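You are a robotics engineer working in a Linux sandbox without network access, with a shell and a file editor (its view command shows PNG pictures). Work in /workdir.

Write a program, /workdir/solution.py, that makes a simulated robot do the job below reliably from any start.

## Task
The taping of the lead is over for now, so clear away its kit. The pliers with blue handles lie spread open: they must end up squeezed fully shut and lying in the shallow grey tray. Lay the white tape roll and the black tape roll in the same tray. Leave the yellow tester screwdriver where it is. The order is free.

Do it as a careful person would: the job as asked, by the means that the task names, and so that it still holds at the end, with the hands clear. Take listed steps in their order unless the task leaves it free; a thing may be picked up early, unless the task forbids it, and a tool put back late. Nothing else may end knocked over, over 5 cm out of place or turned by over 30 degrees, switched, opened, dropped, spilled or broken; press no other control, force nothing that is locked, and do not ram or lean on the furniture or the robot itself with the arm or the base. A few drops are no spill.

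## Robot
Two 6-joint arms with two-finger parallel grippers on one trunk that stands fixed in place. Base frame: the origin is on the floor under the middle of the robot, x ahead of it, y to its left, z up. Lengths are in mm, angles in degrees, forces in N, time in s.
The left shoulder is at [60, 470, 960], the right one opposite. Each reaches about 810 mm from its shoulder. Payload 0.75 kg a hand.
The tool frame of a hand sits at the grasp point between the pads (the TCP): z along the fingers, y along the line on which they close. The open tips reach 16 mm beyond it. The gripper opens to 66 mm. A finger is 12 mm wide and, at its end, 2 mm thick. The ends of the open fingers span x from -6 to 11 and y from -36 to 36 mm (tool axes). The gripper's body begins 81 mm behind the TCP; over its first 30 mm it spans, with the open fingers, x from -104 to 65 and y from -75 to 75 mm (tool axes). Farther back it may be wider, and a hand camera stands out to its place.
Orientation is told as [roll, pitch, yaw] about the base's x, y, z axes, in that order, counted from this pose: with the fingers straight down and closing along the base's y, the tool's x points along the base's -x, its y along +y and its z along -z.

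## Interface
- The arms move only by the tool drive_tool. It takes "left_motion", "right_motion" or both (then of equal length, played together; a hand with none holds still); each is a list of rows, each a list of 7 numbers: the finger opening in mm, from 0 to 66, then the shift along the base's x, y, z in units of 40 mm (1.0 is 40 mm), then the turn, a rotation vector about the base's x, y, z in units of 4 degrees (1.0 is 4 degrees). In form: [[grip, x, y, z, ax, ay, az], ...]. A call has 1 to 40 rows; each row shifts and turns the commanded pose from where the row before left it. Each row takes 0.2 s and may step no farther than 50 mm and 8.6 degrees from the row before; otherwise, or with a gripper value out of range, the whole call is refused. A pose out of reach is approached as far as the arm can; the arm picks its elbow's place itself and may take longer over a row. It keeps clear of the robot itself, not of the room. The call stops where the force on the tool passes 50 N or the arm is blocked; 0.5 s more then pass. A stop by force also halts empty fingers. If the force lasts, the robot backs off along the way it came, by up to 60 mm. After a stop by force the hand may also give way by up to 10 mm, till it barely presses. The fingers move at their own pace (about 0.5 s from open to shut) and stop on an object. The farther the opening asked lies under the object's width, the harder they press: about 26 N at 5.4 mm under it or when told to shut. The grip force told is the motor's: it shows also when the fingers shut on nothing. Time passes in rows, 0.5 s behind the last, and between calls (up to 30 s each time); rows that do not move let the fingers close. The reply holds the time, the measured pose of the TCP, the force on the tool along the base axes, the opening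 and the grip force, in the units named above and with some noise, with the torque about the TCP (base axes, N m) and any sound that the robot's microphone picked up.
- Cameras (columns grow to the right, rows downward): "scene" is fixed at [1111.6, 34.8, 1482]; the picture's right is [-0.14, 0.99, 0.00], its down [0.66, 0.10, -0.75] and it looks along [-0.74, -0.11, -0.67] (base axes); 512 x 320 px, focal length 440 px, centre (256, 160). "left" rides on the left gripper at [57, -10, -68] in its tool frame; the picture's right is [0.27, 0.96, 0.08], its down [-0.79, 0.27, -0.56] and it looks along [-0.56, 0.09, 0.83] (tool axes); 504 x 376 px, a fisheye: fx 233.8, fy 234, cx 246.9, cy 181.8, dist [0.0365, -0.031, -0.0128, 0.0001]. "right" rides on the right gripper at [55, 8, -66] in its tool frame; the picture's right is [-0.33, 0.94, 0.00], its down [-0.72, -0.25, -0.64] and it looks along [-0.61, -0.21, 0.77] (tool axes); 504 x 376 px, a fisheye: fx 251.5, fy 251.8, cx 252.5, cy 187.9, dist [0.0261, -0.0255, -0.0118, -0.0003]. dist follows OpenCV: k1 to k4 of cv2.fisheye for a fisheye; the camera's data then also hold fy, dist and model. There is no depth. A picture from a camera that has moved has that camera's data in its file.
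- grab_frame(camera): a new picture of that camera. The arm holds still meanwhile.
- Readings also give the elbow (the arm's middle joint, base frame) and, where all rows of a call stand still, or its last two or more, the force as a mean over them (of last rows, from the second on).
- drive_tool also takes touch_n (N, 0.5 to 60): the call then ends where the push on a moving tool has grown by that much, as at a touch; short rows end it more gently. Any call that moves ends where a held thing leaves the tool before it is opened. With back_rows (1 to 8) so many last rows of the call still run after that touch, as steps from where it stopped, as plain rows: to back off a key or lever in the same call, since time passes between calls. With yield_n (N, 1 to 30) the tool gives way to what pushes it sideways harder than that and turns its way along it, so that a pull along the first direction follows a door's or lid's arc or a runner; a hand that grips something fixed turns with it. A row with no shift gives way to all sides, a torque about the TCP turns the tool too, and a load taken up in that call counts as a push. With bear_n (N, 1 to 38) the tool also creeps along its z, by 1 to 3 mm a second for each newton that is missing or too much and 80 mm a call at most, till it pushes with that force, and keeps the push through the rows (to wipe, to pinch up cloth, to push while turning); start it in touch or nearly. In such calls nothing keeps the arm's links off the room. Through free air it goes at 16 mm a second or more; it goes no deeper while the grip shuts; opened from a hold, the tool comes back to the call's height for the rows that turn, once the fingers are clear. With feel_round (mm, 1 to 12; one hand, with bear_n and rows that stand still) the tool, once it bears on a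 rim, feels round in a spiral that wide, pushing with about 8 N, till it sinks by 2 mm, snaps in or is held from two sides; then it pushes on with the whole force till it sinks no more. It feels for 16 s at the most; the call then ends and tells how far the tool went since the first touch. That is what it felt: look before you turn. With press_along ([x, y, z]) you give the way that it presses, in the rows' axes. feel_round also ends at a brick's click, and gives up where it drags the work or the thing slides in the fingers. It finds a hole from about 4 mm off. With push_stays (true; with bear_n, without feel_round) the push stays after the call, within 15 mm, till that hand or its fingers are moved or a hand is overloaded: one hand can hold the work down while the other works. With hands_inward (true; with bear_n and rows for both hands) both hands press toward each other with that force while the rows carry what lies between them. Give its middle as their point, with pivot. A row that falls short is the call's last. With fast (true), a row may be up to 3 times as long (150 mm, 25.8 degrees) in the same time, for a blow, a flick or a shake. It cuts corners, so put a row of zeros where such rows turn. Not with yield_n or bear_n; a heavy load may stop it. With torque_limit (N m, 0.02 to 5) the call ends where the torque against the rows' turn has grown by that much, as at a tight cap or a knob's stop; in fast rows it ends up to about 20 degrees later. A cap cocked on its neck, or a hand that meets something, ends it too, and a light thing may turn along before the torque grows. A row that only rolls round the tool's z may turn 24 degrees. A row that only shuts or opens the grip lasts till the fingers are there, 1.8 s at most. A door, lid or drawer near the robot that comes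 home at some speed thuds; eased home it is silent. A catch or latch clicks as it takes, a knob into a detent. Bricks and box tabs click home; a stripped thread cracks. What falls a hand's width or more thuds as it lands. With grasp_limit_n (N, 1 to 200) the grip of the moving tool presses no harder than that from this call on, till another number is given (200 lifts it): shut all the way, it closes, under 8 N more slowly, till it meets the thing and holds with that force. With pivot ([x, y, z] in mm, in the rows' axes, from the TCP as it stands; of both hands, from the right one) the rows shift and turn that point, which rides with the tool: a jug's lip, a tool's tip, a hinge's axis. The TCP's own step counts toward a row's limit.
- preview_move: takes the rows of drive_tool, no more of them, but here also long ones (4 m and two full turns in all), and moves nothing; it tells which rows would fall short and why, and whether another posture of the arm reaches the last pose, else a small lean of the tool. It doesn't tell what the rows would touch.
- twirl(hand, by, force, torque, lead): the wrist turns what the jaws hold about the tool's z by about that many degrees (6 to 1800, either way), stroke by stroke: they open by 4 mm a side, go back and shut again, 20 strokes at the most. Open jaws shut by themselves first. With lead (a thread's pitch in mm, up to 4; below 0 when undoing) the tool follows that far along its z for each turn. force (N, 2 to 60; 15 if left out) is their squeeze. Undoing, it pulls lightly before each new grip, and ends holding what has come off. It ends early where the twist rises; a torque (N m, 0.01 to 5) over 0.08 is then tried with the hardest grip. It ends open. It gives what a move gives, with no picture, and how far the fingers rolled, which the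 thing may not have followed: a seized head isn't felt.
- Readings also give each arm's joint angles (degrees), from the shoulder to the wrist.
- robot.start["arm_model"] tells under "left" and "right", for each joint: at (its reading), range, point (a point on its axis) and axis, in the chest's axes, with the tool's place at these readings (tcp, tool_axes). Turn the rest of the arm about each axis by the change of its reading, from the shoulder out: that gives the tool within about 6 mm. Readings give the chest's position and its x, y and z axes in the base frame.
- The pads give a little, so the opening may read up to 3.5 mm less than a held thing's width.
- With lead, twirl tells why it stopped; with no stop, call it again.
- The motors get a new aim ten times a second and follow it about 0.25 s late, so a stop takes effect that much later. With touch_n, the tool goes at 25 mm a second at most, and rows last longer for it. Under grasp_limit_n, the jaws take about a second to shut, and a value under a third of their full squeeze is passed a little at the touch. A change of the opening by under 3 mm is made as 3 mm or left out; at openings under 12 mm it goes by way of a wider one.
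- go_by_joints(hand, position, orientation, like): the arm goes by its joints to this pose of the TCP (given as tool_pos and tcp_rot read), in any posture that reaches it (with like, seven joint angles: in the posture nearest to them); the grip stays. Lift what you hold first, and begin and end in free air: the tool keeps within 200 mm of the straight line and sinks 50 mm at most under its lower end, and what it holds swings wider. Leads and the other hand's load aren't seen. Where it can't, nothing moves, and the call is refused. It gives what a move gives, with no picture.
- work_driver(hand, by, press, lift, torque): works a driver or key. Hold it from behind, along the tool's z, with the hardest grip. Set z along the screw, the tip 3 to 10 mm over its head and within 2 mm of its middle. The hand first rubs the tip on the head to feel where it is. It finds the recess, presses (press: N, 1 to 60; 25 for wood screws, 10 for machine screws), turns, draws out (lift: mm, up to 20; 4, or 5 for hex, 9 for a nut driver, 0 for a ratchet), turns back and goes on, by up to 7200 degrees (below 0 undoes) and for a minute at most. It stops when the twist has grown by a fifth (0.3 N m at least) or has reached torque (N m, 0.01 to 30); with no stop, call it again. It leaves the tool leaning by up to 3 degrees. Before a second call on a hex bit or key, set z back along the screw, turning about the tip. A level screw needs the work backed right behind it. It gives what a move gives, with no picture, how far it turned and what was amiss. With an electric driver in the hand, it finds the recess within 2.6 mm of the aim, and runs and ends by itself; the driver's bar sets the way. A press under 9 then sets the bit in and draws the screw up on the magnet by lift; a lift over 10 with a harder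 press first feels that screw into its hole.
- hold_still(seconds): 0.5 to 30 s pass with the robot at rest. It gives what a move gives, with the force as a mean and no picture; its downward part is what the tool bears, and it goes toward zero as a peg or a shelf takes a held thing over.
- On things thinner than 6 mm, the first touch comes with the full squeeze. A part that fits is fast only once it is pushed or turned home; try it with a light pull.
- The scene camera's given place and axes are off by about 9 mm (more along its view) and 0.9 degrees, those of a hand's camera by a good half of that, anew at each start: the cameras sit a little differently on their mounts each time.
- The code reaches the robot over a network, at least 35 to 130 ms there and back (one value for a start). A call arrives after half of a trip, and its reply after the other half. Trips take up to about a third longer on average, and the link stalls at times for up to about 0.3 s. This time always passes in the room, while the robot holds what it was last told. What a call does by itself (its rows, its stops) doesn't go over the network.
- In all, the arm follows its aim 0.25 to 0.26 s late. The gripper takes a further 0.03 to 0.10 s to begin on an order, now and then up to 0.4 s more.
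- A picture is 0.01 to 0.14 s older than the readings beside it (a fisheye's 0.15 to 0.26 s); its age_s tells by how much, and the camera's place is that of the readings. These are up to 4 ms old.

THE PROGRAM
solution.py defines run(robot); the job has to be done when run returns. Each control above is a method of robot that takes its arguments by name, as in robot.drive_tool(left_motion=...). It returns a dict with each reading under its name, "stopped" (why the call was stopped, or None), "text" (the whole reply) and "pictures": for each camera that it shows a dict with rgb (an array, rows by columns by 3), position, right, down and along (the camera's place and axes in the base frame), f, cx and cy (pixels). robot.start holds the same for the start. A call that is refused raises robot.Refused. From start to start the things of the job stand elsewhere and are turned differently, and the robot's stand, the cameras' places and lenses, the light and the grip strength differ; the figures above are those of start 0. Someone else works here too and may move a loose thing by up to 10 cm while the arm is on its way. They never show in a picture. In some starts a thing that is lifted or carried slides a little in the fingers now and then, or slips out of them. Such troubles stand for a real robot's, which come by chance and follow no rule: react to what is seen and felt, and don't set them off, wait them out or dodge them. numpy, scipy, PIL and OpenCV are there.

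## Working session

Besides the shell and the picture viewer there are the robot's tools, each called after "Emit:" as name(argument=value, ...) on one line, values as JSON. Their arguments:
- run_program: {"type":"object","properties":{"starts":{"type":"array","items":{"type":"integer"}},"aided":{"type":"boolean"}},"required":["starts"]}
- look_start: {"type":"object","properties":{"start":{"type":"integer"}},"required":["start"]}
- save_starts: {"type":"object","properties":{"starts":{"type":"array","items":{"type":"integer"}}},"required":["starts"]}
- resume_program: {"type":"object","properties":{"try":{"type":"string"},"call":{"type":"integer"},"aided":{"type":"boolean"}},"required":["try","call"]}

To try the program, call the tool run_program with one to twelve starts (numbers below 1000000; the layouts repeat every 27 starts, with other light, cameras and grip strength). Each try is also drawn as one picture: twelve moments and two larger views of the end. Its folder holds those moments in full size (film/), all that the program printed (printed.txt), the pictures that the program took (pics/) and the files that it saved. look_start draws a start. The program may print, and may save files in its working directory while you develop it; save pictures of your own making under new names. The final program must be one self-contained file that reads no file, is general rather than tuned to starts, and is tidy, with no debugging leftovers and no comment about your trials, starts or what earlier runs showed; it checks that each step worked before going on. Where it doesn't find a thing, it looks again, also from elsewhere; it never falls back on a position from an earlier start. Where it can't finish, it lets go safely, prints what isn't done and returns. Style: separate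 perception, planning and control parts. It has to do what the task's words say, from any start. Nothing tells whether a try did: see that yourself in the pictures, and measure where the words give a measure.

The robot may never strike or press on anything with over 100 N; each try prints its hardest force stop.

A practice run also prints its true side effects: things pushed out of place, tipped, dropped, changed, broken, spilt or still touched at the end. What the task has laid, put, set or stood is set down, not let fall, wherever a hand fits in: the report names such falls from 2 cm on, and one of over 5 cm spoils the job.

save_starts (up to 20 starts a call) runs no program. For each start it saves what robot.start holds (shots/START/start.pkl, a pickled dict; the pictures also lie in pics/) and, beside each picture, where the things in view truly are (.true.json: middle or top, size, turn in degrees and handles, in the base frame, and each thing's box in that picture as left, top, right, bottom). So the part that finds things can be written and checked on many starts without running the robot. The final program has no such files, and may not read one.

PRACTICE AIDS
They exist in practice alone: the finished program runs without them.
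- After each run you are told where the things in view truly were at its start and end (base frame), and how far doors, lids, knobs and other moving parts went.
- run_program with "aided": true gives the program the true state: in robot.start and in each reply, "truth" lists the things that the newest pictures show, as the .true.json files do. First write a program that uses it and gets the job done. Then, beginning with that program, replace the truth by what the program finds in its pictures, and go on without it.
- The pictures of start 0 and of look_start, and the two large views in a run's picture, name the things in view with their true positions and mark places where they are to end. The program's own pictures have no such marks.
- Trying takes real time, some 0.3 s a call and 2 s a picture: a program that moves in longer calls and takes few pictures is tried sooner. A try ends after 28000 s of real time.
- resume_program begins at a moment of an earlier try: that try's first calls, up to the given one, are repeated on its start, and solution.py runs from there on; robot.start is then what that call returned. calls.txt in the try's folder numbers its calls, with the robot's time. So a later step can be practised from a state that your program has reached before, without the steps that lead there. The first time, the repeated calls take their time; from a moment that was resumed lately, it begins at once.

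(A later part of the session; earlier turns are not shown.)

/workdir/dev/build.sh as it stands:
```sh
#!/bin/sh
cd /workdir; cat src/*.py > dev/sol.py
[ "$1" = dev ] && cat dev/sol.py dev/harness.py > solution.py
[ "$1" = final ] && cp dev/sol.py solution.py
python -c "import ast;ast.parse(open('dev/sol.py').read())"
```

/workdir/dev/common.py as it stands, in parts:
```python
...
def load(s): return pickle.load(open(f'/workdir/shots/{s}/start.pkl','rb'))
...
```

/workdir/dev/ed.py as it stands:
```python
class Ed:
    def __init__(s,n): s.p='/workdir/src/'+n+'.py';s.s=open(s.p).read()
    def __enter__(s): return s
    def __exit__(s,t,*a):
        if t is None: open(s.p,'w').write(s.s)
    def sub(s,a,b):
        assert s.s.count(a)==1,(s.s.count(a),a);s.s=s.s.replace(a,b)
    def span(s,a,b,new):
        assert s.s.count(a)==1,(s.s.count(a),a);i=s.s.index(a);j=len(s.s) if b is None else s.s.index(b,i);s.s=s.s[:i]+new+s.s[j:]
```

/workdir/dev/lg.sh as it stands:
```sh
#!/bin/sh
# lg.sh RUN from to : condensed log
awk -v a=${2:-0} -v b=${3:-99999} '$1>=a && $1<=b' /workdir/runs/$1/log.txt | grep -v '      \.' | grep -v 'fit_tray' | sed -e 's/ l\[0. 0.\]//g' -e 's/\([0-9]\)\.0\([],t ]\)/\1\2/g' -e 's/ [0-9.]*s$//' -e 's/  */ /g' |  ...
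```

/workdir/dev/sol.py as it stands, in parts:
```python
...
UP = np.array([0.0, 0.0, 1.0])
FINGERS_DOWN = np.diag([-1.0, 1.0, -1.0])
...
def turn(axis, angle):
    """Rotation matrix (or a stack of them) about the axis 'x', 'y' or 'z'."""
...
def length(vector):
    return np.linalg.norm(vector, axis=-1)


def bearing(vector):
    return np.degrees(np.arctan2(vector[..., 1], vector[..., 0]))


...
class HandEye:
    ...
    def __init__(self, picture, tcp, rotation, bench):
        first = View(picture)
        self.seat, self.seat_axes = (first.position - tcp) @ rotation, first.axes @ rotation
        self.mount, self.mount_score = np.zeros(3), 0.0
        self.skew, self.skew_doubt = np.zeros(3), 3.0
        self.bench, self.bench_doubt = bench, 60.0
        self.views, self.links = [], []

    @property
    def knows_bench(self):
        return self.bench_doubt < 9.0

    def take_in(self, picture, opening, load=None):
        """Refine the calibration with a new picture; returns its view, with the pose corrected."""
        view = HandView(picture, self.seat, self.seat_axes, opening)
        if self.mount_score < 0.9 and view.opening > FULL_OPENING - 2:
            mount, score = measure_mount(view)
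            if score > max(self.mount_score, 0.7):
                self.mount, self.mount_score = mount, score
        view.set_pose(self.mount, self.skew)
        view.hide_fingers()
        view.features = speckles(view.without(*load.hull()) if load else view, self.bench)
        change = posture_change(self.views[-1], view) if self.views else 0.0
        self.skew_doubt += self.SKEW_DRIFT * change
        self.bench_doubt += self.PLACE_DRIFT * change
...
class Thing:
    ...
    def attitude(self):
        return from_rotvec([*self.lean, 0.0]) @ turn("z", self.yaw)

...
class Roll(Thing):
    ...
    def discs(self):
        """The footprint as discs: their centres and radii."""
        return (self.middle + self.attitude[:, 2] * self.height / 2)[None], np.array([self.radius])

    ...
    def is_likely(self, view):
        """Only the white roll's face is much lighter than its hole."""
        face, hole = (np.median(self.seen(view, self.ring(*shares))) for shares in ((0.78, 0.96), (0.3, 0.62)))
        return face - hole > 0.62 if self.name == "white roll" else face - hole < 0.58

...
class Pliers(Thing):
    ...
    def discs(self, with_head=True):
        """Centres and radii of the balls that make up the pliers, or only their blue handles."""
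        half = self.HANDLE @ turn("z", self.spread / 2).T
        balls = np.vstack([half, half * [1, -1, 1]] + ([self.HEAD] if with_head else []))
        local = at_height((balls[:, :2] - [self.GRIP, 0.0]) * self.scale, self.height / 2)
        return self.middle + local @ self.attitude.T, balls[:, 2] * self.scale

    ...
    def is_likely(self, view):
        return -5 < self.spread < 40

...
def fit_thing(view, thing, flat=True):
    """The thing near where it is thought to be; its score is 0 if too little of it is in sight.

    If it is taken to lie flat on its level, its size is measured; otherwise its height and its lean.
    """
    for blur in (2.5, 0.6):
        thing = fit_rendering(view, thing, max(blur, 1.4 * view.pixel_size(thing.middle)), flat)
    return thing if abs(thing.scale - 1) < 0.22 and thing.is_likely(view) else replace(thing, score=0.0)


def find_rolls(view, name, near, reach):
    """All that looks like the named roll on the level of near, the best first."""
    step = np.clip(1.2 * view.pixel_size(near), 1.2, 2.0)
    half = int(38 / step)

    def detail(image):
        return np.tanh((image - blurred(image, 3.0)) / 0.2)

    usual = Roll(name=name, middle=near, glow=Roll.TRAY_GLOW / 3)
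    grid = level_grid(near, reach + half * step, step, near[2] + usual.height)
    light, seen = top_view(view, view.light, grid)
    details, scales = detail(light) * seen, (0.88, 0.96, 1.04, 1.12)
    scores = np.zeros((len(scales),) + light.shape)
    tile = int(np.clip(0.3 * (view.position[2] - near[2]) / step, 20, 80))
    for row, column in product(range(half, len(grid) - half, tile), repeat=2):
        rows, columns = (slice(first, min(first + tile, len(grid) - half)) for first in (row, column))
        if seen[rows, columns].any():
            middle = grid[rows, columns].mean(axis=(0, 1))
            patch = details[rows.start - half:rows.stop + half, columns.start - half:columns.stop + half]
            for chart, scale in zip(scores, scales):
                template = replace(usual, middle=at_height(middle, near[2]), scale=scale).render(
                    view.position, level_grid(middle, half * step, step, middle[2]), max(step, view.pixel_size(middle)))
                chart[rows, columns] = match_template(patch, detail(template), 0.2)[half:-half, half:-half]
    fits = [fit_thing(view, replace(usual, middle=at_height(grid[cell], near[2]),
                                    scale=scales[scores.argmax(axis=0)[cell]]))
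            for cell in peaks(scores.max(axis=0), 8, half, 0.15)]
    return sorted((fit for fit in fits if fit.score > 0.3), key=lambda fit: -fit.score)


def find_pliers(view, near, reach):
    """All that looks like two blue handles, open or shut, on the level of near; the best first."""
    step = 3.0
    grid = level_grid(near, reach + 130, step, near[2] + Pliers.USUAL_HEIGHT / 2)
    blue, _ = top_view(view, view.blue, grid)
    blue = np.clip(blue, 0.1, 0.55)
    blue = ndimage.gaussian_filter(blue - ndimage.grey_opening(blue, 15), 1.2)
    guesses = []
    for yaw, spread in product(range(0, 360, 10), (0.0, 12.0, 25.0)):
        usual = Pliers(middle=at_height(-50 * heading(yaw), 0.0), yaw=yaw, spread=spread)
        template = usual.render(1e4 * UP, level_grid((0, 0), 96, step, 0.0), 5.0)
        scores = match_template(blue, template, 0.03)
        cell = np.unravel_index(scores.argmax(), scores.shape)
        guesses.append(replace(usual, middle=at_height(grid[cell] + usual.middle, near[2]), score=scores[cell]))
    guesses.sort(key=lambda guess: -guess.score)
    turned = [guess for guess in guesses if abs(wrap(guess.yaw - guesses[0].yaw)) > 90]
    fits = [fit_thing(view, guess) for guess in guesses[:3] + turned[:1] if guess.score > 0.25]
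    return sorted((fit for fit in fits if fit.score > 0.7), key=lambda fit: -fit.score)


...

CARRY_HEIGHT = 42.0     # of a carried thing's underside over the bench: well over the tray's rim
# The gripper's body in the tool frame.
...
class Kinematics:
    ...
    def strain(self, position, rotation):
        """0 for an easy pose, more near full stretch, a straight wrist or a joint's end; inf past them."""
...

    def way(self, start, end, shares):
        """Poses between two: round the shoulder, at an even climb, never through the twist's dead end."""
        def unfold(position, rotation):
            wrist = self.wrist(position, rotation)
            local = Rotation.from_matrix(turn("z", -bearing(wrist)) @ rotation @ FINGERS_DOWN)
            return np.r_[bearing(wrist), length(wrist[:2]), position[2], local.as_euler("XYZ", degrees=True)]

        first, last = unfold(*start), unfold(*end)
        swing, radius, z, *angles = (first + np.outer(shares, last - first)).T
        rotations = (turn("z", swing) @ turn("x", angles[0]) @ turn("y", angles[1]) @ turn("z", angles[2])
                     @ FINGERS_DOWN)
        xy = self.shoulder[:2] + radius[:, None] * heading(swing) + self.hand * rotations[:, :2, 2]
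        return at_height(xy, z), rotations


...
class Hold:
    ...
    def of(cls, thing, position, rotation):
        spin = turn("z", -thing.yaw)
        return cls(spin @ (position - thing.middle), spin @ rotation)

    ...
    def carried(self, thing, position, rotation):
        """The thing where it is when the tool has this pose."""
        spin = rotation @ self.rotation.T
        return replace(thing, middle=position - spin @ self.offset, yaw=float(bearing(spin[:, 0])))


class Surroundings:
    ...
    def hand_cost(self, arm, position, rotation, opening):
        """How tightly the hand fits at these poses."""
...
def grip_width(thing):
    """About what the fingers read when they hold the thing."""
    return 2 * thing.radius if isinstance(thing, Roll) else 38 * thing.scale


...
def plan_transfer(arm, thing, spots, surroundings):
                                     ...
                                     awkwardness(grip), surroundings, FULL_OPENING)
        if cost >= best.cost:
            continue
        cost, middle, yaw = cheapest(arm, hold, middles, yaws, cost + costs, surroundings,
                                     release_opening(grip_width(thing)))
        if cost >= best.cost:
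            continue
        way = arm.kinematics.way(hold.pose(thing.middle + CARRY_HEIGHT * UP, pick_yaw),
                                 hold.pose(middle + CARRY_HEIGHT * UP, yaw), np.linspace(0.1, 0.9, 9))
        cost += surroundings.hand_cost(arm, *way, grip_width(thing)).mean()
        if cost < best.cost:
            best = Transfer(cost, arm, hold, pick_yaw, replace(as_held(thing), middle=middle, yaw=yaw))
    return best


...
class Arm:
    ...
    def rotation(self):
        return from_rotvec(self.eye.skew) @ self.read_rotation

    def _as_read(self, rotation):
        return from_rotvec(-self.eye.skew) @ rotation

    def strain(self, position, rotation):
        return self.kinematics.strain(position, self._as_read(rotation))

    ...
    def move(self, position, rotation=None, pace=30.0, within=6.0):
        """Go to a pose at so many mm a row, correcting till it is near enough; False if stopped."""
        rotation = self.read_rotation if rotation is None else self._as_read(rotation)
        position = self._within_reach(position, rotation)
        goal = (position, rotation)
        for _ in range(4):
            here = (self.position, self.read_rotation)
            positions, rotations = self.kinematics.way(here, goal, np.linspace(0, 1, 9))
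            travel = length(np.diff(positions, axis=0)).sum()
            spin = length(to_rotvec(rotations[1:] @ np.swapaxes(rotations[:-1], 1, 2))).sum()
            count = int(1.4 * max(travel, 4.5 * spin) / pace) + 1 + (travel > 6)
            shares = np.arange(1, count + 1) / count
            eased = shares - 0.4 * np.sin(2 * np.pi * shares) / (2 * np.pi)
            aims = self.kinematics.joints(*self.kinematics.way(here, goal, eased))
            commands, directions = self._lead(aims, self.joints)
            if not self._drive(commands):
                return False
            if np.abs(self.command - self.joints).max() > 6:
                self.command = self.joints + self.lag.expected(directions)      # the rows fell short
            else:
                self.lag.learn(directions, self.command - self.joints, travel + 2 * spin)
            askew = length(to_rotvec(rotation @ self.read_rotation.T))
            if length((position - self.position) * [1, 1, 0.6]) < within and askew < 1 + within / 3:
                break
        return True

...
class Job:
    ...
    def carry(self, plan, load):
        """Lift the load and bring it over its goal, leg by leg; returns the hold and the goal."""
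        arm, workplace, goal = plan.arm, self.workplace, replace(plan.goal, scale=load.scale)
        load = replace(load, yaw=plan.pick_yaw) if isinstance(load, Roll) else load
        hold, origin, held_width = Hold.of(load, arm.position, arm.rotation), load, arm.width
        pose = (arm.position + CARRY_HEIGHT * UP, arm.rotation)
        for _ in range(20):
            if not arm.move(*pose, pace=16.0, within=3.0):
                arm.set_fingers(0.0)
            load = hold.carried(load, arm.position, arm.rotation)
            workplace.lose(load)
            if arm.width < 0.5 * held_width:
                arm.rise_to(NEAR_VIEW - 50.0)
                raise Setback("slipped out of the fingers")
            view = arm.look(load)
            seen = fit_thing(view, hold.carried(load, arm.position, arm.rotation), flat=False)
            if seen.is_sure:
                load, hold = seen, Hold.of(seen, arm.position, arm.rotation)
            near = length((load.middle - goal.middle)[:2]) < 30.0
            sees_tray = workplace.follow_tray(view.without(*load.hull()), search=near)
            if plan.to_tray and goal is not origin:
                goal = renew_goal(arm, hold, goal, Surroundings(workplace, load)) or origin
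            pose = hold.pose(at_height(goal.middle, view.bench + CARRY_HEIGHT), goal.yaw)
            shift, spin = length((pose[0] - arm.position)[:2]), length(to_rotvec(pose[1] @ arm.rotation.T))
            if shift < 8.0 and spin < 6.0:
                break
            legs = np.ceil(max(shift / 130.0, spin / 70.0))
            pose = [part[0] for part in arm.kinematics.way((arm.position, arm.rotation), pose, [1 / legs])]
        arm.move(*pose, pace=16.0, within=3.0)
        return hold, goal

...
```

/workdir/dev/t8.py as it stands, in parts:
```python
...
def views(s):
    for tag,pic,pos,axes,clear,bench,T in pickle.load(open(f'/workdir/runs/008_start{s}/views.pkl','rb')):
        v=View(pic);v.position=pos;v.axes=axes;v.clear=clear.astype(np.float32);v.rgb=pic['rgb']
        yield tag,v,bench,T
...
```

```bash
cd /workdir && for s in 1 2; do echo == $s; dev/lg.sh 009_start$s 30 90 | sed -e 's/roll\[[^]]*\]y[-0-9]*t[0-9]* //g' | grep -E 'LOOK|lower|fit_thing'; done; awk '$1>=47 && $1<=83' runs/009_start3/log.txt | grep '      \.'
```

```text
== 1
 31.8 LOOK#4 right [ 450.8 -357.4 778.4] bench 683.1~2.9 [-0.3 -0. -0.9] 0.4s now25 pliers[439, -373, 692]y-67t0 tray[341, -64, 695]y96t0
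 31.8 fit_thing -> <pliers [ 448.3 -354.3 683.1] y306 s0.976 25.7 sc0.98>
 34 LOOK#5 right [ 449.5 -356.6 728.4] bench 683.4~2 [-0.2 0. -0.9] 0.4s now25 pliers[439, -373, 692]y-67t0 tray[341, -64, 695]y96t0
 34 fit_thing -> <pliers [ 448.9 -355.2 683.4] y306.2 s0.971 26.4 sc0.97>
 42.9 lower right [ 450.8 -357.9 699.4] -> 2.3
 44.3 LOOK#6 right [ 451.2 -358.1 701.8] bench 684.0~1.5 [-0.1 0. -0.9] 0.3s now-0 pliers[446, -364, 692]y-59t0 tray[341, -64, 695]y96t0
 44.3 fit_thing -> <pliers [ 446. -350.2 684. ] y301.6 s0.972 1.4 sc0.96>
 47.9 LOOK#7 right [ 450.3 -357.8 744.5] bench 684.1~2.3 [-0.2 -0. -1. ] 0.3s now-0 pliers[445, -364, 735]y-59t0 tray[341, -64, 695]y96t0
 47.9 fit_thing -> <pliers [ 445.9 -350.6 725.3] y-58.2 l[-0. -1.3] s0.972 1.7 sc0.96>
 52.3 LOOK#8 right [ 434.7 -260.3 742.7] bench 683.7~2.2 [-0.2 0.1 -1. ] 0.3s now-0 pliers[434, -268, 733]y-26t0 tray[341, -64, 695]y96t0
 52.3 fit_thing -> <pliers [ 426.5 -257. 723.4] y-25.1 l[-0.3 -0.2] s0.972 1.6 sc0.96>
 56.7 LOOK#9 right [ 396.6 -167.4 743.2] bench 683.2~2.3 [-0.3 -0.2 -0.9] 0.3s now-0 pliers[400, -174, 734]y7t0 tray[341, -64, 695]y96t0
 56.7 fit_thing -> <pliers [ 388.1 -169.1 722.3] y7.7 l[-2.2 -0.7] s0.972 1.6 sc0.95>
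 61.1 LOOK#10 right [328.6 -77.9 744.5] bench 683.1~2.3 [-0.4 0. -1. ] 0.3s now-0 pliers[336, -82, 735]y41t1 tray[341, -64, 695]y96t0
 61.1 fit_thing -> <pliers [320.5 -84.3 727.9] y41.6 l[1.4 1.5] s0.972 1.2 sc0.95>
 73.6 lower right [330.5 -77.3 702.7] -> 1.9
 81.1 LOOK#11 right [326.5 -82.3 854.6] bench 683.7~4.2 [-0.4 0.1 -1. ] 0.3s now-0 pliers[340, -80, 695]y40t0 tray[341, -64, 695]y96t0
 81.1 fit_thing -> <pliers [323.5 -82.9 686.7] y400.1 s0.992 -0.3 sc0.97>
== 2
 33.3 LOOK#4 right [ 429.2 -251.4 907.9] bench 811.8~2.7 [-2.8 1.4 1.1] 0.4s now25 pliers[444, -276, 818]y-3t0 tray[430, 36, 822]y-97t0
 33.3 fit_thing -> <pliers [ 429.2 -252.2 811.8] y9.5 s1.064 25.4 sc0.98>
 37.9 LOOK#5 right [ 430. -252.4 858.8] bench 813.1~1.8 [-2.7 1.5 1. ] 0.4s now25 pliers[444, -276, 818]y-3t0 tray[430, 36, 822]y-97t0
 37.9 fit_thing -> <pliers [ 429.1 -252.5 813.1] y9.4 s1.046 26 sc0.96>
 48.9 lower right [ 430. -252.4 830.2] -> -0.3
 50.3 LOOK#6 right [ 431.3 -253.7 830.2] bench 813.2~1.3 [-2.6 1.5 1. ] 0.4s now-0 pliers[438, -266, 818]y5t0 tray[430, 36, 822]y-97t0
 50.3 fit_thing -> <pliers [ 422.6 -253.5 813.2] y5.1 s1.018 1.3 sc0.90>
 52.8 LOOK#7 right [ 430.6 -253.3 868.2] bench 813.0~2 [-2.8 1.5 1. ] 0.4s now-0 pliers[438, -266, 856]y5t1 tray[430, 36, 822]y-97t0
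 52.8 fit_thing -> <pliers [ 418.8 -252.7 856.3] y4.8 l[2.8 3. ] s1.018 1.2 sc0.90>
 57.3 LOOK#8 right [ 444.1 -171. 867. ] bench 812.4~2 [-2.9 1.6 1.4] 0.3s now-0 pliers[453, -184, 855]y9t1 tray[430, 36, 822]y-97t0
 57.3 fit_thing -> <pliers [ 432.2 -171.9 855. ] y9.8 l[0.6 2.6] s1.018 0.8 sc0.92>
 60.6 LOOK#9 right [439. -86.6 864.9] bench 811.3~2 [-3. 1.2 1.4] 0.3s now-0 pliers[449, -101, 853]y10t1 tray[430, 36, 822]y-97t0
 60.6 fit_thing -> <pliers [427.7 -87.4 851.7] y11.2 l[-0.2 1. ] s1.018 0.7 sc0.93>
 64.1 LOOK#10 right [417.6 1.8 863.7] bench 810.9~1.9 [-3.1 0.5 1.2] 0.3s now-0 pliers[429, -13, 852]y11t2 tray[430, 36, 822]y-97t0
 64.1 fit_thing -> <pliers [406.2 0.8 850.9] y12.3 l[-0.3 0.3] s1.018 0.4 sc0.94>
 76.4 lower right [418.6 -0.2 826.7] -> 6.8
 84.8 LOOK#11 right [392.4 -9. 978. ] bench 810.9~5.6 [-3.1 0.5 1.2] 0.3s now0 pliers[432, -13, 821]y12t0 tray[431, 36, 822]y-97t0
 84.8 fit_thing -> <pliers [411.8 0.3 813.9] y373.3 s1.082 -0.4 sc0.97>
  47.5       . r 1 [346.1, -423.9, 872.4] [2.1, 26.5, -101.5] [6.8, -6.0, 11.9] 66.0 
  48.8       . r 3 [345.6, -423.6, 872.1] [1.8, 26.5, -102.0] [-1.0, -3.3, 5.8] 42.4 
  51.1       . r 6 [343.6, -424.3, 911.0] [1.3, 26.1, -102.6] [2.9, 2.4, -12.8] 42.4 
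  59.6       . r 36 [412.6, -379.3, 909.5] [11.2, 0.5, -19.0] [-14.3, -3.4, -5.3] 42.2 
  64.1       . r 15 [466.9, -278.1, 908.8] [10.8, -0.4, 12.3] [-16.2, -5.8, -4.5] 42.0 
  68.3       . r 14 [491.2, -153.7, 911.2] [10.4, -1.0, 42.5] [-22.2, -15.6, -6.3] 41.2 
  70.5       . r 4 [492.7, -142.8, 913.5] [10.9, -1.0, 38.9] [-22.9, -16.0, -6.4] 41.2 
  72.1       . r 2 [490.5, -140.9, 909.6] [10.8, -0.7, 38.4] [19.8, 12.0, -1.6] 41.2 
  73.0       . r 1 [490.5, -140.4, 906.9] [10.8, -0.9, 38.4] [20.0, 13.1, -0.8] 41.2 
  73.8       . r 1 [489.5, -140.9, 898.9] [10.8, -0.9, 38.4] [8.1, 5.2, 2.7] 41.2 
  74.6       . r 1 [489.9, -140.5, 896.7] [10.8, -1.1, 38.5] [5.3, 4.1, 3.1] 41.2 
  75.4       . r 1 [489.8, -140.8, 893.9] [10.8, -1.2, 38.4] [5.5, 3.2, 2.4] 41.2 
  76.2       . r 1 [490.2, -140.8, 892.5] [10.7, -1.4, 38.4] [3.4, 2.0, 4.3] 41.2 
  77.0       . r 1 [489.8, -140.9, 888.9] [10.7, -1.4, 38.4] [3.6, 2.2, 3.2] 41.2 
  77.8       . r 1 [489.9, -140.9, 885.5] [10.8, -1.4, 38.3] [3.8, 1.9, 3.8] 41.2 
  78.5       . r 1 [490.0, -140.5, 882.4] [10.8, -1.4, 38.3] [4.2, 1.6, 4.0] 41.2 
  79.4       . r 1 [490.2, -140.2, 879.7] [10.8, -1.4, 38.3] [-4.8, -3.9, 1.6] 41.2 
  80.2       . r 1 [489.7, -140.5, 879.4] [10.7, -1.2, 38.5] [-11.7, -9.3, 2.5] 41.2 
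  81.0       . r 1 [489.8, -140.4, 879.3] [10.7, -1.2, 38.5] [-5.8, -5.9, 6.1] 41.2 
  81.8       . r 1 [489.8, -140.5, 879.3] [10.7, -1.2, 38.5] [-4.2, -2.4, 0.6] 41.2 
  83.0       . r 3 [488.7, -138.8, 880.5] [10.9, -1.3, 38.5] [-16.7, -8.9, -3.3] 51.0 
```

```bash
cd /workdir/dev && cat common.py && cat > vw.py <<'E'
# vw.py RUN i j k ... : sheet of hand views
import sys,pickle,cv2,numpy as np
V=pickle.load(open(f'/workdir/runs/{sys.argv[1]}/views.pkl','rb'));I=[]
for i in sys.argv[2:]:
    im=cv2.imdecode(V[int(i)]['pic']['rgb'],1)[...,::-1].copy();cv2.putText(im,i,(5,20),0,0.7,(0,255,255),2);I.append(im)
while len(I)%3 and len(I)>3: I.append(I[0]*0)
cv2.imwrite('/workdir/out/vw.png',np.vstack([np.hstack(I[i:i+3]) for i in range(0,len(I),3)]))
E
python vw.py 009_start3 37 38 19 20 21 22
```

```text
import pickle,json,glob,numpy as np,cv2,os
def load(s): return pickle.load(open(f'/workdir/shots/{s}/start.pkl','rb'))
def truth(s):
    out=[];seen=set()
    for c in ['scene','left','right']:
        for t in json.load(open(f'/workdir/shots/{s}/pics/000_{c}.true.json'))['things']:
            k=(t['name'],str(t.get('centre',t.get('top'))))
            if k not in seen: seen.add(k); out.append(t)
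    return out
def sheet(ims,cols,fn):
    h=max(i.shape[0] for i in ims);w=max(i.shape[1] for i in ims)
    rows=(len(ims)+cols-1)//cols
    S=np.zeros((rows*h,cols*w,3),np.uint8)
    for k,i in enumerate(ims):
        if i.ndim==2: i=np.dstack([i]*3)
        S[k//cols*h:k//cols*h+i.shape[0],k%cols*w:k%cols*w+i.shape[1]]=i
    cv2.imwrite(fn,S[...,::-1])
from scipy.spatial.transform import Rotation as Rot
np.set_printoptions(precision=2,suppress=True,linewidth=200)
D0=np.diag([-1.,1,-1])
def proj(p,X):
    R=np.array([p['right'],p['down'],p['along']]);v=(X-p['position'])@R.T
    if p.get('model')=='fisheye':
        r=np.hypot(v[...,0],v[...,1])+1e-9;t=np.arctan2(r,v[...,2]);k=p['dist'];t2=t*t
        s=t*(1+t2*(k[0]+t2*(k[1]+t2*(k[2]+t2*k[3]))))/r
    else: s=1/v[...,2]
    return np.stack([p['f']*s*v[...,0]+p['cx'],p.get('fy',p['f'])*s*v[...,1]+p['cy']],-1)
def ortho(p,c,yaw,xr,yr,res):
    xs=np.arange(xr[0],xr[1],res);ys=np.arange(yr[1],yr[0],-res);X,Y=np.meshgrid(xs,ys)
    a=np.radians(yaw);P=np.stack([c[0]+X*np.cos(a)-Y*np.sin(a),c[1]+X*np.sin(a)+Y*np.cos(a),0*X+c[2]],-1)
    uv=proj(p,P).astype(np.float32)
    return cv2.remap(p['rgb'],uv[...,0],uv[...,1],cv2.INTER_CUBIC)
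def find(T,name): return [t for t in T if t['name']==name and 'top' not in t]
def toolpose(d,h): return np.array(d[h+'_tool_pos']),Rot.from_euler('xyz',d[h+'_tcp_rot'],degrees=True).as_matrix()@D0
def rays(p,uv):
    uv=np.asarray(uv,float);x=(uv[...,0]-p['cx'])/p['f'];y=(uv[...,1]-p['cy'])/p.get('fy',p['f'])
    if p.get('model')=='fisheye':
        td=np.hypot(x,y)+1e-9;t=td.copy();k=p['dist']
        for _ in range(12): t2=t*t;t=np.minimum(td/(1+t2*(k[0]+t2*(k[1]+t2*(k[2]+t2*k[3])))),1.3)
        v=np.stack([x/td*np.sin(t),y/td*np.sin(t),np.cos(t)],-1)
    else: v=np.stack([x,y,x*0+1],-1);v/=np.linalg.norm(v,axis=-1,keepdims=True)
    return v@np.array([p['right'],p['down'],p['along']])
```

View /workdir/out/vw.png

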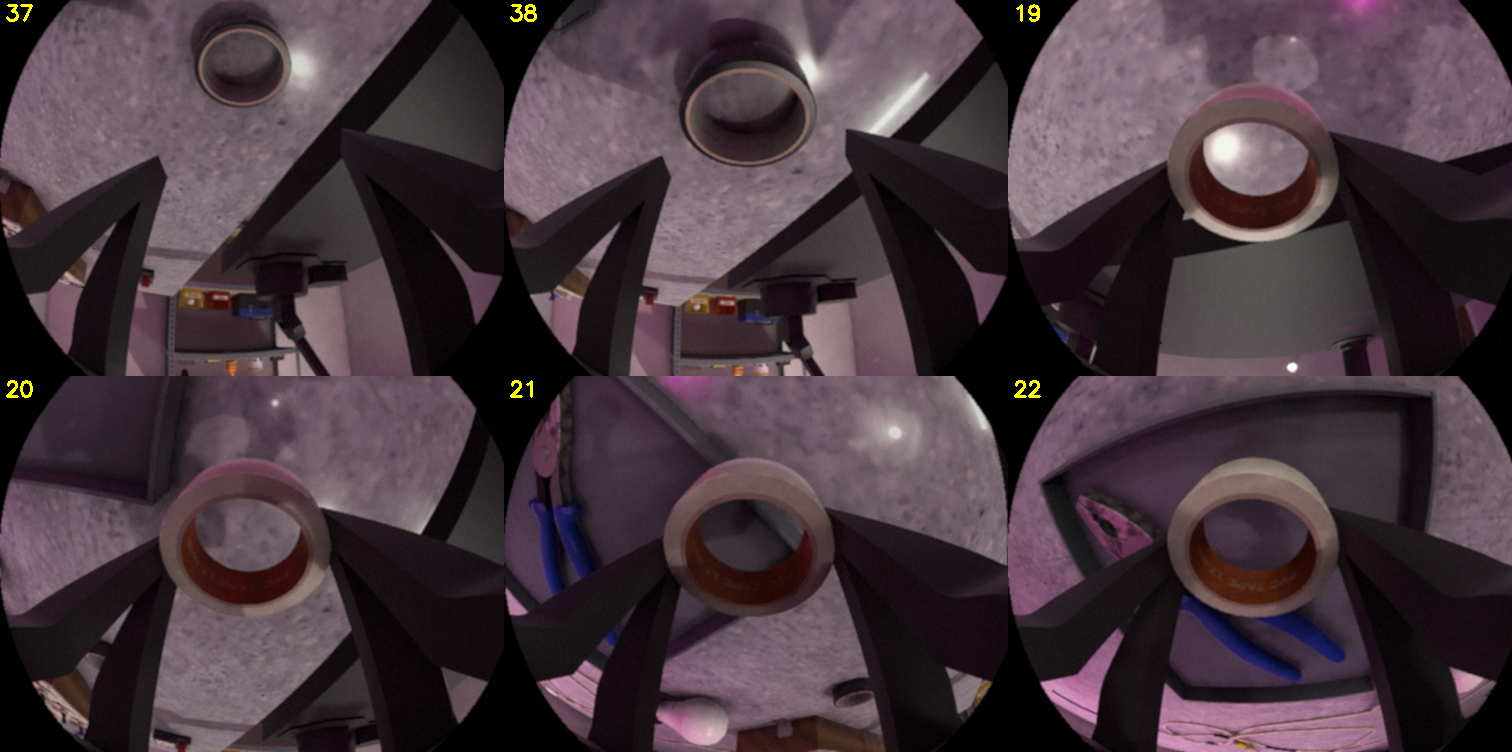

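```bash
cd /workdir/dev && export OMP_NUM_THREADS=1 OPENBLAS_NUM_THREADS=1 && python - <<'E'
from ed import Ed
with Ed('d_things') as e:
    e.sub("""    @property
    def height(self):
        return self.USUAL_HEIGHT * self.scale
""","""    @property
    def height(self):
        return self.USUAL_HEIGHT * self.scale

    def posed(self, middle, attitude):
        lean = Rotation.align_vectors([attitude[:, 2]], [UP])[0]
        yaw = bearing(lean.inv().apply(attitude[:, 0]))
        return replace(self, middle=middle, yaw=float(yaw), lean=lean.as_rotvec(degrees=True)[:2])
""")
    e.sub("""    return thing if abs(thing.scale - 1) < 0.22 and thing.is_likely(view) else replace(thing, score=0.0)""",
          """    return thing if abs(thing.scale - 1) < 0.22 else replace(thing, score=0.0)""")
    e.sub("if fit.score > 0.3), key","if fit.score > 0.3 and fit.is_likely(view)), key")
    e.sub("if fit.score > 0.7), key","if fit.score > 0.7 and fit.is_likely(view)), key")
with Ed('e_plan') as e:
    e.sub("CARRY_HEIGHT = 42.0 ","CARRY_HEIGHT = 38.0 ")
    e.span("    def way(self, start, end, shares):","        xy = self.shoulder","""    def way(self, start, end, shares, loaded=False):
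        \"\"\"Poses between two: round the shoulder, at an even climb, never through the twist's dead end.

        A loaded hand turns its tilt along with its twist, which keeps the load level.
        \"\"\"
        order = "ZXY" if loaded else "XYZ"

        def unfold(position, rotation):
            wrist = self.wrist(position, rotation)
            local = Rotation.from_matrix(turn("z", -bearing(wrist)) @ rotation @ FINGERS_DOWN)
            return np.r_[bearing(wrist), length(wrist[:2]), position[2], local.as_euler(order, degrees=True)]

        first, last = unfold(*start), unfold(*end)
        swing, radius, z, *angles = (first + np.outer(shares, last - first)).T
        local = Rotation.from_euler(order, np.transpose(angles), degrees=True)
        rotations = turn("z", swing) @ local.as_matrix() @ FINGERS_DOWN
""")
    e.sub("""        spin = turn("z", -thing.yaw)
        return cls(spin @ (position - thing.middle), spin @ rotation)""","""        return cls((position - thing.middle) @ thing.attitude, thing.attitude.T @ rotation)""")
    e.sub("""        spin = rotation @ self.rotation.T
        return replace(thing, middle=position - spin @ self.offset, yaw=float(bearing(spin[:, 0])))""",
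"""        attitude = rotation @ self.rotation.T
        return thing.posed(position - attitude @ self.offset, attitude)""")
    e.sub("""np.linspace(0.1, 0.9, 9))
        cost += surroundings.hand_cost(arm, *way, grip_width(thing)).mean()""","""np.linspace(0.1, 0.9, 9), loaded=True)
        cost += np.mean(arm.strain(*way) + surroundings.hand_cost(arm, *way, grip_width(thing)))""")
with Ed('f_control') as e:
    e.sub("self.kinematics.way(here, goal, np.linspace(0, 1, 9))","self.kinematics.way(here, goal, np.linspace(0, 1, 9), self.grips)")
    e.sub("self.kinematics.way(here, goal, eased)","self.kinematics.way(here, goal, eased, self.grips)")
    e.sub("""    def _as_read(self""","""    @property
    def grips(self):
        return self.opening == 0.0

    def _as_read(self""")
with Ed('g_job') as e:
    e.sub("""            seen = fit_thing(view, hold.carried(load, arm.position, arm.rotation), flat=False)
            if seen.is_sure:""","""            load = hold.carried(load, arm.position, arm.rotation)
            seen = fit_thing(view, load, flat=False)
            if seen.is_sure and length(seen.discs()[0] - load.discs()[0]).max() > 8.0:""")
    e.sub("pose, [1 / legs])]","pose, [1 / legs], loaded=True)]")
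E
./build.sh dev; python -c "
from sol import *
t=Roll(name='white roll',middle=np.zeros(3),yaw=40.,lean=(10.,-5.));print(t.posed(t.middle,t.attitude));t=replace(t,lean=(0.,0.));print(t.posed(t.middle,t.attitude))
import scipy;print(scipy.__version__)"
```

```text
Roll(name='white roll', middle=array([0., 0., 0.]), yaw=39.99999999999999, lean=array([10., -5.]), scale=1.0, score=0.0, glow=0.0)
Roll(name='white roll', middle=array([0., 0., 0.]), yaw=40.0, lean=array([0., 0.]), scale=1.0, score=0.0, glow=0.0)
1.16.1
```

Emit:
run_program(starts=[0,4,5,6,7,8,9,10], aided=true)

```text
start 0: the program ran to its end; ended at 238 s after 165 calls; force stops 0; side effects: none; picture: runs/010_start0/film.png
truly, at the start (base frame, mm): pliers handle middle [602.0, -244.0, 791.0], turned to 25.0 degrees (shut 0.0, open 32.0); combination pliers middle [565.0, -278.0, 791.0], turned -51.0 degrees; bench tray top [527.0, 1.0, 787.0], turned -86.0 degrees; insulating tape roll middle [440.0, 181.0, 792.0], turned 19.0 degrees; insulating tape roll middle [465.0, 289.0, 792.0], turned -108.0 degrees; bench tray middle [527.0, 1.0, 795.0], turned -86.0 degrees
truly, at the end (base frame, mm): pliers handle middle [522.0, 6.0, 794.0], turned to 0.0 degrees (shut 0.0, open 32.0); combination pliers middle [530.0, -17.0, 795.0], turned 39.0 degrees; bench tray top [527.0, 1.0, 787.0], turned -86.0 degrees; insulating tape roll middle [451.0, 36.0, 796.0], turned 53.0 degrees; insulating tape roll middle [509.0, 71.0, 796.0], turned 147.0 degrees
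truly, parts that move: pliers handle turns from 0 (shut) to 32 (open) degrees: 25 at the start, -0 to 25 on the way, 0 at the end; battery tester slider slides from 0 (shut) to 13 (open) mm: -0 at the start, -0 to -0 on the way, -0 at the end; top parts chest drawer slides from 0 (shut) to 487 (open) mm: 0 at the start, 0 to 0 on the way, 0 at the end; second parts chest drawer slides from 0 (shut) to 487 (open) mm: 0 at the start, 0 to 0 on the way, 0 at the end; socket one switch turns from -22 (shut) to 22 (open) degrees: -22 at the start, -22 to -22 on the way, -22 at the end; socket two switch turns from -22 (shut) to 22 (open) degrees: -22 at the start, -22 to -22 on the way, -22 at the end; bulb holder switch turns from -22 (shut) to 22 (open) degrees: -22 at the start, -22 to -22 on the way, -22 at the end
The shut pliers and both rolls lie in the tray.
t 238.3 looks 29

start 4: the program ran to its end; ended at 295 s after 213 calls; force stops 0; side effects: none; picture: runs/010_start4/film.png
truly, at the start (base frame, mm): pliers handle middle [560.0, -268.0, 825.0], turned to 25.0 degrees (shut 0.0, open 32.0); combination pliers middle [520.0, -295.0, 825.0], turned -60.0 degrees; bench tray top [430.0, -69.0, 820.0], turned -87.0 degrees; insulating tape roll middle [300.0, 165.0, 826.0], turned 53.0 degrees; insulating tape roll middle [446.0, 189.0, 826.0], turned 157.0 degrees; bench tray middle [430.0, -69.0, 828.0], turned -87.0 degrees; light bulb middle [631.0, 171.0, 845.0], turned -117.0 degrees; hand lamp holder middle [683.0, 137.0, 837.0], turned -117.0 degrees; socket one switch middle [544.0, 357.0, 889.0], turned to -22.0 degrees (shut -22.0, open 22.0)
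truly, at the end (base frame, mm): pliers handle middle [429.0, -61.0, 828.0], turned to 0.0 degrees (shut 0.0, open 32.0); combination pliers middle [437.0, -84.0, 828.0], turned 39.0 degrees; bench tray top [432.0, -71.0, 820.0], turned -86.0 degrees; insulating tape roll middle [370.0, -28.0, 829.0], turned 125.0 degrees; insulating tape roll middle [498.0, -113.0, 829.0], turned 127.0 degrees; battery tester slider middle [306.0, 598.0, 845.0], slid to 0.0 (shut 0.0, open 13.0); battery tester middle [327.0, 635.0, 831.0], turned -84.0 degrees; socket two switch middle [535.0, 444.0, 889.0], turned to -22.0 degrees (shut -22.0, open 22.0); socket one switch middle [544.0, 357.0, 889.0], turned to -22.0 degrees (shut -22.0, open 22.0)
truly, parts that move: pliers handle turns from 0 (shut) to 32 (open) degrees: 25 at the start, -0 to 25 on the way, 0 at the end; socket one switch turns from -22 (shut) to 22 (open) degrees: -22 at the start, -22 to -22 on the way, -22 at the end; battery tester slider slides from 0 (shut) to 13 (open) mm: 0 at the start, 0 to 0 on the way, 0 at the end; socket two switch turns from -22 (shut) to 22 (open) degrees: -22 at the start, -22 to -22 on the way, -22 at the end; bulb holder switch turns from -22 (shut) to 22 (open) degrees: -22 at the start, -22 to -22 on the way, -22 at the end; main breaker turns from -32 (shut) to 32 (open) degrees: 32 at the start, 32 to 32 on the way, 32 at the end
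The shut pliers and both rolls lie in the tray.
t 295.3 looks 39

start 5: the program ran to its end; ended at 235 s after 160 calls; force stops 0; side effects: none; picture: runs/010_start5/film.png
truly, at the start (base frame, mm): pliers handle middle [442.0, -270.0, 840.0], turned to 25.0 degrees (shut 0.0, open 32.0); combination pliers middle [423.0, -315.0, 840.0], turned -27.0 degrees; bench tray top [408.0, 38.0, 835.0], turned 179.0 degrees; insulating tape roll middle [405.0, 216.0, 841.0], turned -18.0 degrees; insulating tape roll middle [342.0, 243.0, 841.0], turned 156.0 degrees; bench tray middle [408.0, 38.0, 844.0], turned 179.0 degrees
truly, at the end (base frame, mm): pliers handle middle [395.0, 48.0, 843.0], turned to 0.0 degrees (shut 0.0, open 32.0); combination pliers middle [409.0, 29.0, 843.0], turned 56.0 degrees; bench tray top [410.0, 37.0, 835.0], turned -180.0 degrees; insulating tape roll middle [360.0, 110.0, 844.0], turned -13.0 degrees; insulating tape roll middle [460.0, -13.0, 844.0], turned -25.0 degrees; battery tester slider middle [441.0, 672.0, 861.0], slid to 0.0 (shut 0.0, open 13.0); battery tester middle [471.0, 704.0, 847.0], turned -96.0 degrees; socket two switch middle [638.0, 470.0, 906.0], turned to -22.0 degrees (shut -22.0, open 22.0); socket one switch middle [629.0, 382.0, 906.0], turned to -22.0 degrees (shut -22.0, open 22.0); bulb holder switch middle [649.0, 570.0, 906.0], turned to -22.0 degrees (shut -22.0, open 22.0)
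truly, parts that move: pliers handle turns from 0 (shut) to 32 (open) degrees: 25 at the start, -0 to 25 on the way, 0 at the end; socket one switch turns from -22 (shut) to 22 (open) degrees: -22 at the start, -22 to -22 on the way, -22 at the end; battery tester slider slides from 0 (shut) to 13 (open) mm: 0 at the start, 0 to 0 on the way, 0 at the end; socket two switch turns from -22 (shut) to 22 (open) degrees: -22 at the start, -22 to -22 on the way, -22 at the end; bulb holder switch turns from -22 (shut) to 22 (open) degrees: -22 at the start, -22 to -22 on the way, -22 at the end
The shut pliers and both rolls lie in the tray.
t 235.4 looks 29

start 6: the program ran to its end; ended at 212 s after 157 calls; force stops 0; side effects: none; picture: runs/010_start6/film.png
truly, at the start (base frame, mm): pliers handle middle [409.0, -848.0, 770.0], turned to 25.0 degrees (shut 0.0, open 32.0); combination pliers middle [388.0, -892.0, 771.0], turned -30.0 degrees; bench tray top [574.0, -644.0, 766.0], turned -129.0 degrees; insulating tape roll middle [705.0, -381.0, 772.0], turned -94.0 degrees; insulating tape roll middle [767.0, -465.0, 772.0], turned -64.0 degrees; bench tray middle [574.0, -644.0, 774.0], turned -129.0 degrees
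truly, at the end (base frame, mm): pliers handle middle [579.0, -637.0, 773.0], turned to 0.0 degrees (shut 0.0, open 32.0); combination pliers middle [569.0, -659.0, 774.0], turned -5.0 degrees; bench tray top [574.0, -643.0, 766.0], turned -129.0 degrees; insulating tape roll middle [546.0, -578.0, 775.0], turned -143.0 degrees; insulating tape roll middle [586.0, -718.0, 775.0], turned -14.0 degrees; bench tray middle [574.0, -643.0, 774.0], turned -129.0 degrees
truly, parts that move: pliers handle turns from 0 (shut) to 32 (open) degrees: 25 at the start, -0 to 25 on the way, 0 at the end; top parts chest drawer slides from 0 (shut) to 479 (open) mm: 0 at the start, 0 to 0 on the way, 0 at the end; second parts chest drawer slides from 0 (shut) to 479 (open) mm: 0 at the start, 0 to 0 on the way, 0 at the end; socket one switch turns from -22 (shut) to 22 (open) degrees: -22 at the start, -22 to -22 on the way, -22 at the end; socket two switch turns from -22 (shut) to 22 (open) degrees: -22 at the start, -22 to -22 on the way, -22 at the end; bulb holder switch turns from -22 (shut) to 22 (open) degrees: -22 at the start, -22 to -22 on the way, -22 at the end; battery tester slider slides from 0 (shut) to 13 (open) mm: 0 at the start, 0 to 0 on the way, 0 at the end; top tool chest drawer slides from 0 (shut) to 479 (open) mm: 0 at the start, 0 to 0 on the way, 0 at the end
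The shut pliers and both rolls lie in the tray.
t 211.6 looks 31

start 7: the program ran to its end; ended at 530 s after 376 calls; force stops 0; side effects: none; picture: runs/010_start7/film.png
truly, at the start (base frame, mm): pliers handle middle [477.0, -302.0, 784.0], turned to 25.0 degrees (shut 0.0, open 32.0); combination pliers middle [437.0, -322.0, 784.0], turned -69.0 degrees; bench tray top [485.0, -45.0, 780.0], turned 98.0 degrees; insulating tape roll middle [340.0, 115.0, 785.0], turned -120.0 degrees; insulating tape roll middle [465.0, 281.0, 785.0], turned -36.0 degrees; bench tray middle [485.0, -45.0, 788.0], turned 98.0 degrees; light bulb middle [636.0, 188.0, 803.0], turned -116.0 degrees; socket one switch middle [551.0, 363.0, 846.0], turned to -22.0 degrees (shut -22.0, open 22.0); hand lamp holder middle [686.0, 158.0, 796.0], turned -116.0 degrees
truly, at the end (base frame, mm): pliers handle middle [478.0, -40.0, 787.0], turned to 0.0 degrees (shut 0.0, open 32.0); combination pliers middle [486.0, -60.0, 787.0], turned 42.0 degrees; bench tray top [485.0, -45.0, 780.0], turned 98.0 degrees; insulating tape roll middle [423.0, -10.0, 788.0], turned -68.0 degrees; insulating tape roll middle [541.0, -85.0, 788.0], turned 150.0 degrees; battery tester slider middle [323.0, 586.0, 804.0], slid to 0.0 (shut 0.0, open 12.0); battery tester middle [343.0, 622.0, 790.0], turned -83.0 degrees; socket two switch middle [541.0, 445.0, 846.0], turned to -22.0 degrees (shut -22.0, open 22.0); socket one switch middle [551.0, 363.0, 846.0], turned to -22.0 degrees (shut -22.0, open 22.0)
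truly, parts that move: pliers handle turns from 0 (shut) to 32 (open) degrees: 25 at the start, -0 to 25 on the way, 0 at the end; socket one switch turns from -22 (shut) to 22 (open) degrees: -22 at the start, -22 to -22 on the way, -22 at the end; battery tester slider slides from 0 (shut) to 12 (open) mm: 0 at the start, 0 to 0 on the way, 0 at the end; socket two switch turns from -22 (shut) to 22 (open) degrees: -22 at the start, -22 to -22 on the way, -22 at the end; main breaker turns from -32 (shut) to 32 (open) degrees: 32 at the start, 32 to 32 on the way, 32 at the end; bulb holder switch turns from -22 (shut) to 22 (open) degrees: -22 at the start, -22 to -22 on the way, -22 at the end; top parts chest drawer slides from 0 (shut) to 442 (open) mm: 0 at the start, 0 to 0 on the way, 0 at the end
black roll: no longer where it was seen
The shut pliers and both rolls lie in the tray.
t 530.1 looks 66

start 8: the program ran to its end; ended at 323 s after 247 calls; force stops 0; side effects: none; picture: runs/010_start8/film.png
truly, at the start (base frame, mm): pliers handle middle [680.0, 465.0, 770.0], turned to 25.0 degrees (shut 0.0, open 32.0); combination pliers middle [719.0, 434.0, 770.0], turned 47.0 degrees; bench tray top [528.0, 637.0, 765.0], turned -52.0 degrees; insulating tape roll middle [411.0, 755.0, 771.0], turned -29.0 degrees; insulating tape roll middle [400.0, 844.0, 771.0], turned -15.0 degrees; bench tray middle [528.0, 637.0, 774.0], turned -52.0 degrees
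truly, at the end (base frame, mm): pliers handle middle [733.0, 423.0, 770.0], turned to 5.6 degrees (shut 0.0, open 32.0); combination pliers middle [751.0, 399.0, 770.0], turned 50.0 degrees; bench tray top [530.0, 632.0, 765.0], turned -52.0 degrees; insulating tape roll middle [450.0, 622.0, 775.0], turned -66.0 degrees; insulating tape roll middle [499.0, 568.0, 775.0], turned -71.0 degrees; bench tray middle [530.0, 632.0, 774.0], turned -52.0 degrees
truly, parts that move: pliers handle turns from 0 (shut) to 32 (open) degrees: 25 at the start, -0 to 25 on the way, 5.6 at the end; top parts chest drawer slides from 0 (shut) to 485 (open) mm: 0 at the start, 0 to 0 on the way, 0 at the end; socket one switch turns from -22 (shut) to 22 (open) degrees: -22 at the start, -22 to -22 on the way, -22 at the end; second parts chest drawer slides from 0 (shut) to 485 (open) mm: 0 at the start, 0 to 0 on the way, 0 at the end; socket two switch turns from -22 (shut) to 22 (open) degrees: -22 at the start, -22 to -22 on the way, -22 at the end; bulb holder switch turns from -22 (shut) to 22 (open) degrees: -22 at the start, -22 to -22 on the way, -22 at the end
pliers: the grip failed
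pliers: the grip failed
pliers: the grip failed
pliers: the grip failed
pliers: the grip failed
pliers: no arm can bring it to the tray
pliers: no arm can bring it to the tray
Not done: pliers
t 323.3 looks 48

start 9: the program ran to its end; ended at 412 s after 307 calls; force stops 0; side effects: none; picture: runs/010_start9/film.png
truly, at the start (base frame, mm): pliers handle middle [300.0, -252.0, 858.0], turned to 25.0 degrees (shut 0.0, open 32.0); combination pliers middle [333.0, -215.0, 858.0], turned 134.0 degrees; bench tray top [377.0, 116.0, 853.0], turned -90.0 degrees; insulating tape roll middle [306.0, 377.0, 859.0], turned 117.0 degrees; insulating tape roll middle [418.0, 332.0, 859.0], turned -2.0 degrees; bench tray middle [377.0, 116.0, 862.0], turned -90.0 degrees; light bulb middle [641.0, 290.0, 879.0], turned -125.0 degrees; hand lamp holder middle [690.0, 247.0, 871.0], turned -125.0 degrees; socket one switch middle [578.0, 496.0, 926.0], turned to -22.0 degrees (shut -22.0, open 22.0)
truly, at the end (base frame, mm): pliers handle middle [299.0, -250.0, 858.0], turned to 0.0 degrees (shut 0.0, open 32.0); combination pliers middle [321.0, -240.0, 858.0], turned 132.0 degrees; bench tray top [375.0, 113.0, 853.0], turned -90.0 degrees; insulating tape roll middle [307.0, 156.0, 862.0], turned 67.0 degrees; insulating tape roll middle [378.0, 152.0, 862.0], turned -27.0 degrees
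truly, parts that move: pliers handle turns from 0 (shut) to 32 (open) degrees: 25 at the start, -0 to 25 on the way, 0 at the end; socket one switch turns from -22 (shut) to 22 (open) degrees: -22 at the start, -22 to -22 on the way, -22 at the end; battery tester slider slides from 0 (shut) to 14 (open) mm: -0 at the start, -0 to -0 on the way, -0 at the end; socket two switch turns from -22 (shut) to 22 (open) degrees: -22 at the start, -22 to -22 on the way, -22 at the end; bulb holder switch turns from -22 (shut) to 22 (open) degrees: -22 at the start, -22 to -22 on the way, -22 at the end
pliers: the grip failed
pliers: the grip failed
pliers: the grip failed
pliers: the grip failed
pliers: the grip failed
pliers: the grip failed
pliers: the grip failed
Not done: pliers
t 411.8 looks 56

start 10: the program ran to its end; ended at 412 s after 266 calls; force stops 0; side effects: none; picture: runs/010_start10/film.png
truly, at the start (base frame, mm): pliers handle middle [366.0, -326.0, 772.0], turned to 25.0 degrees (shut 0.0, open 32.0); combination pliers middle [343.0, -364.0, 773.0], turned -35.0 degrees; bench tray top [461.0, -100.0, 768.0], turned -168.0 degrees; insulating tape roll middle [330.0, 145.0, 774.0], turned -45.0 degrees; insulating tape roll middle [464.0, 58.0, 774.0], turned -102.0 degrees; bench tray middle [461.0, -100.0, 776.0], turned -168.0 degrees; light bulb middle [587.0, 130.0, 791.0], turned -121.0 degrees; socket one switch middle [517.0, 307.0, 834.0], turned to -22.0 degrees (shut -22.0, open 22.0); hand lamp holder middle [633.0, 96.0, 784.0], turned -121.0 degrees
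truly, at the end (base frame, mm): pliers handle middle [453.0, -111.0, 775.0], turned to 0.0 degrees (shut 0.0, open 32.0); combination pliers middle [472.0, -101.0, 776.0], turned 138.0 degrees; bench tray top [461.0, -100.0, 768.0], turned -168.0 degrees; insulating tape roll middle [446.0, -169.0, 777.0], turned -20.0 degrees; insulating tape roll middle [493.0, -30.0, 777.0], turned -161.0 degrees; battery tester slider middle [310.0, 543.0, 792.0], slid to 0.0 (shut 0.0, open 12.0); battery tester middle [332.0, 576.0, 779.0], turned -88.0 degrees; bulb holder switch middle [510.0, 479.0, 834.0], turned to -22.0 degrees (shut -22.0, open 22.0); blackened bulb middle [580.0, 482.0, 891.0], turned -88.0 degrees; socket two switch middle [513.0, 388.0, 834.0], turned to -22.0 degrees (shut -22.0, open 22.0); socket one switch middle [517.0, 307.0, 834.0], turned to -22.0 degrees (shut -22.0, open 22.0)
truly, parts that move: pliers handle turns from 0 (shut) to 32 (open) degrees: 25 at the start, -0 to 25 on the way, 0 at the end; socket one switch turns from -22 (shut) to 22 (open) degrees: -22 at the start, -22 to -22 on the way, -22 at the end; battery tester slider slides from 0 (shut) to 12 (open) mm: 0 at the start, 0 to 0 on the way, 0 at the end; bulb holder switch turns from -22 (shut) to 22 (open) degrees: -22 at the start, -22 to -22 on the way, -22 at the end; socket two switch turns from -22 (shut) to 22 (open) degrees: -22 at the start, -22 to -22 on the way, -22 at the end; main breaker turns from -32 (shut) to 32 (open) degrees: 32 at the start, 32 to 32 on the way, 32 at the end
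black roll: the fingers didn't come to rest beside it
The shut pliers and both rolls lie in the tray.
t 412.0 looks 54
```

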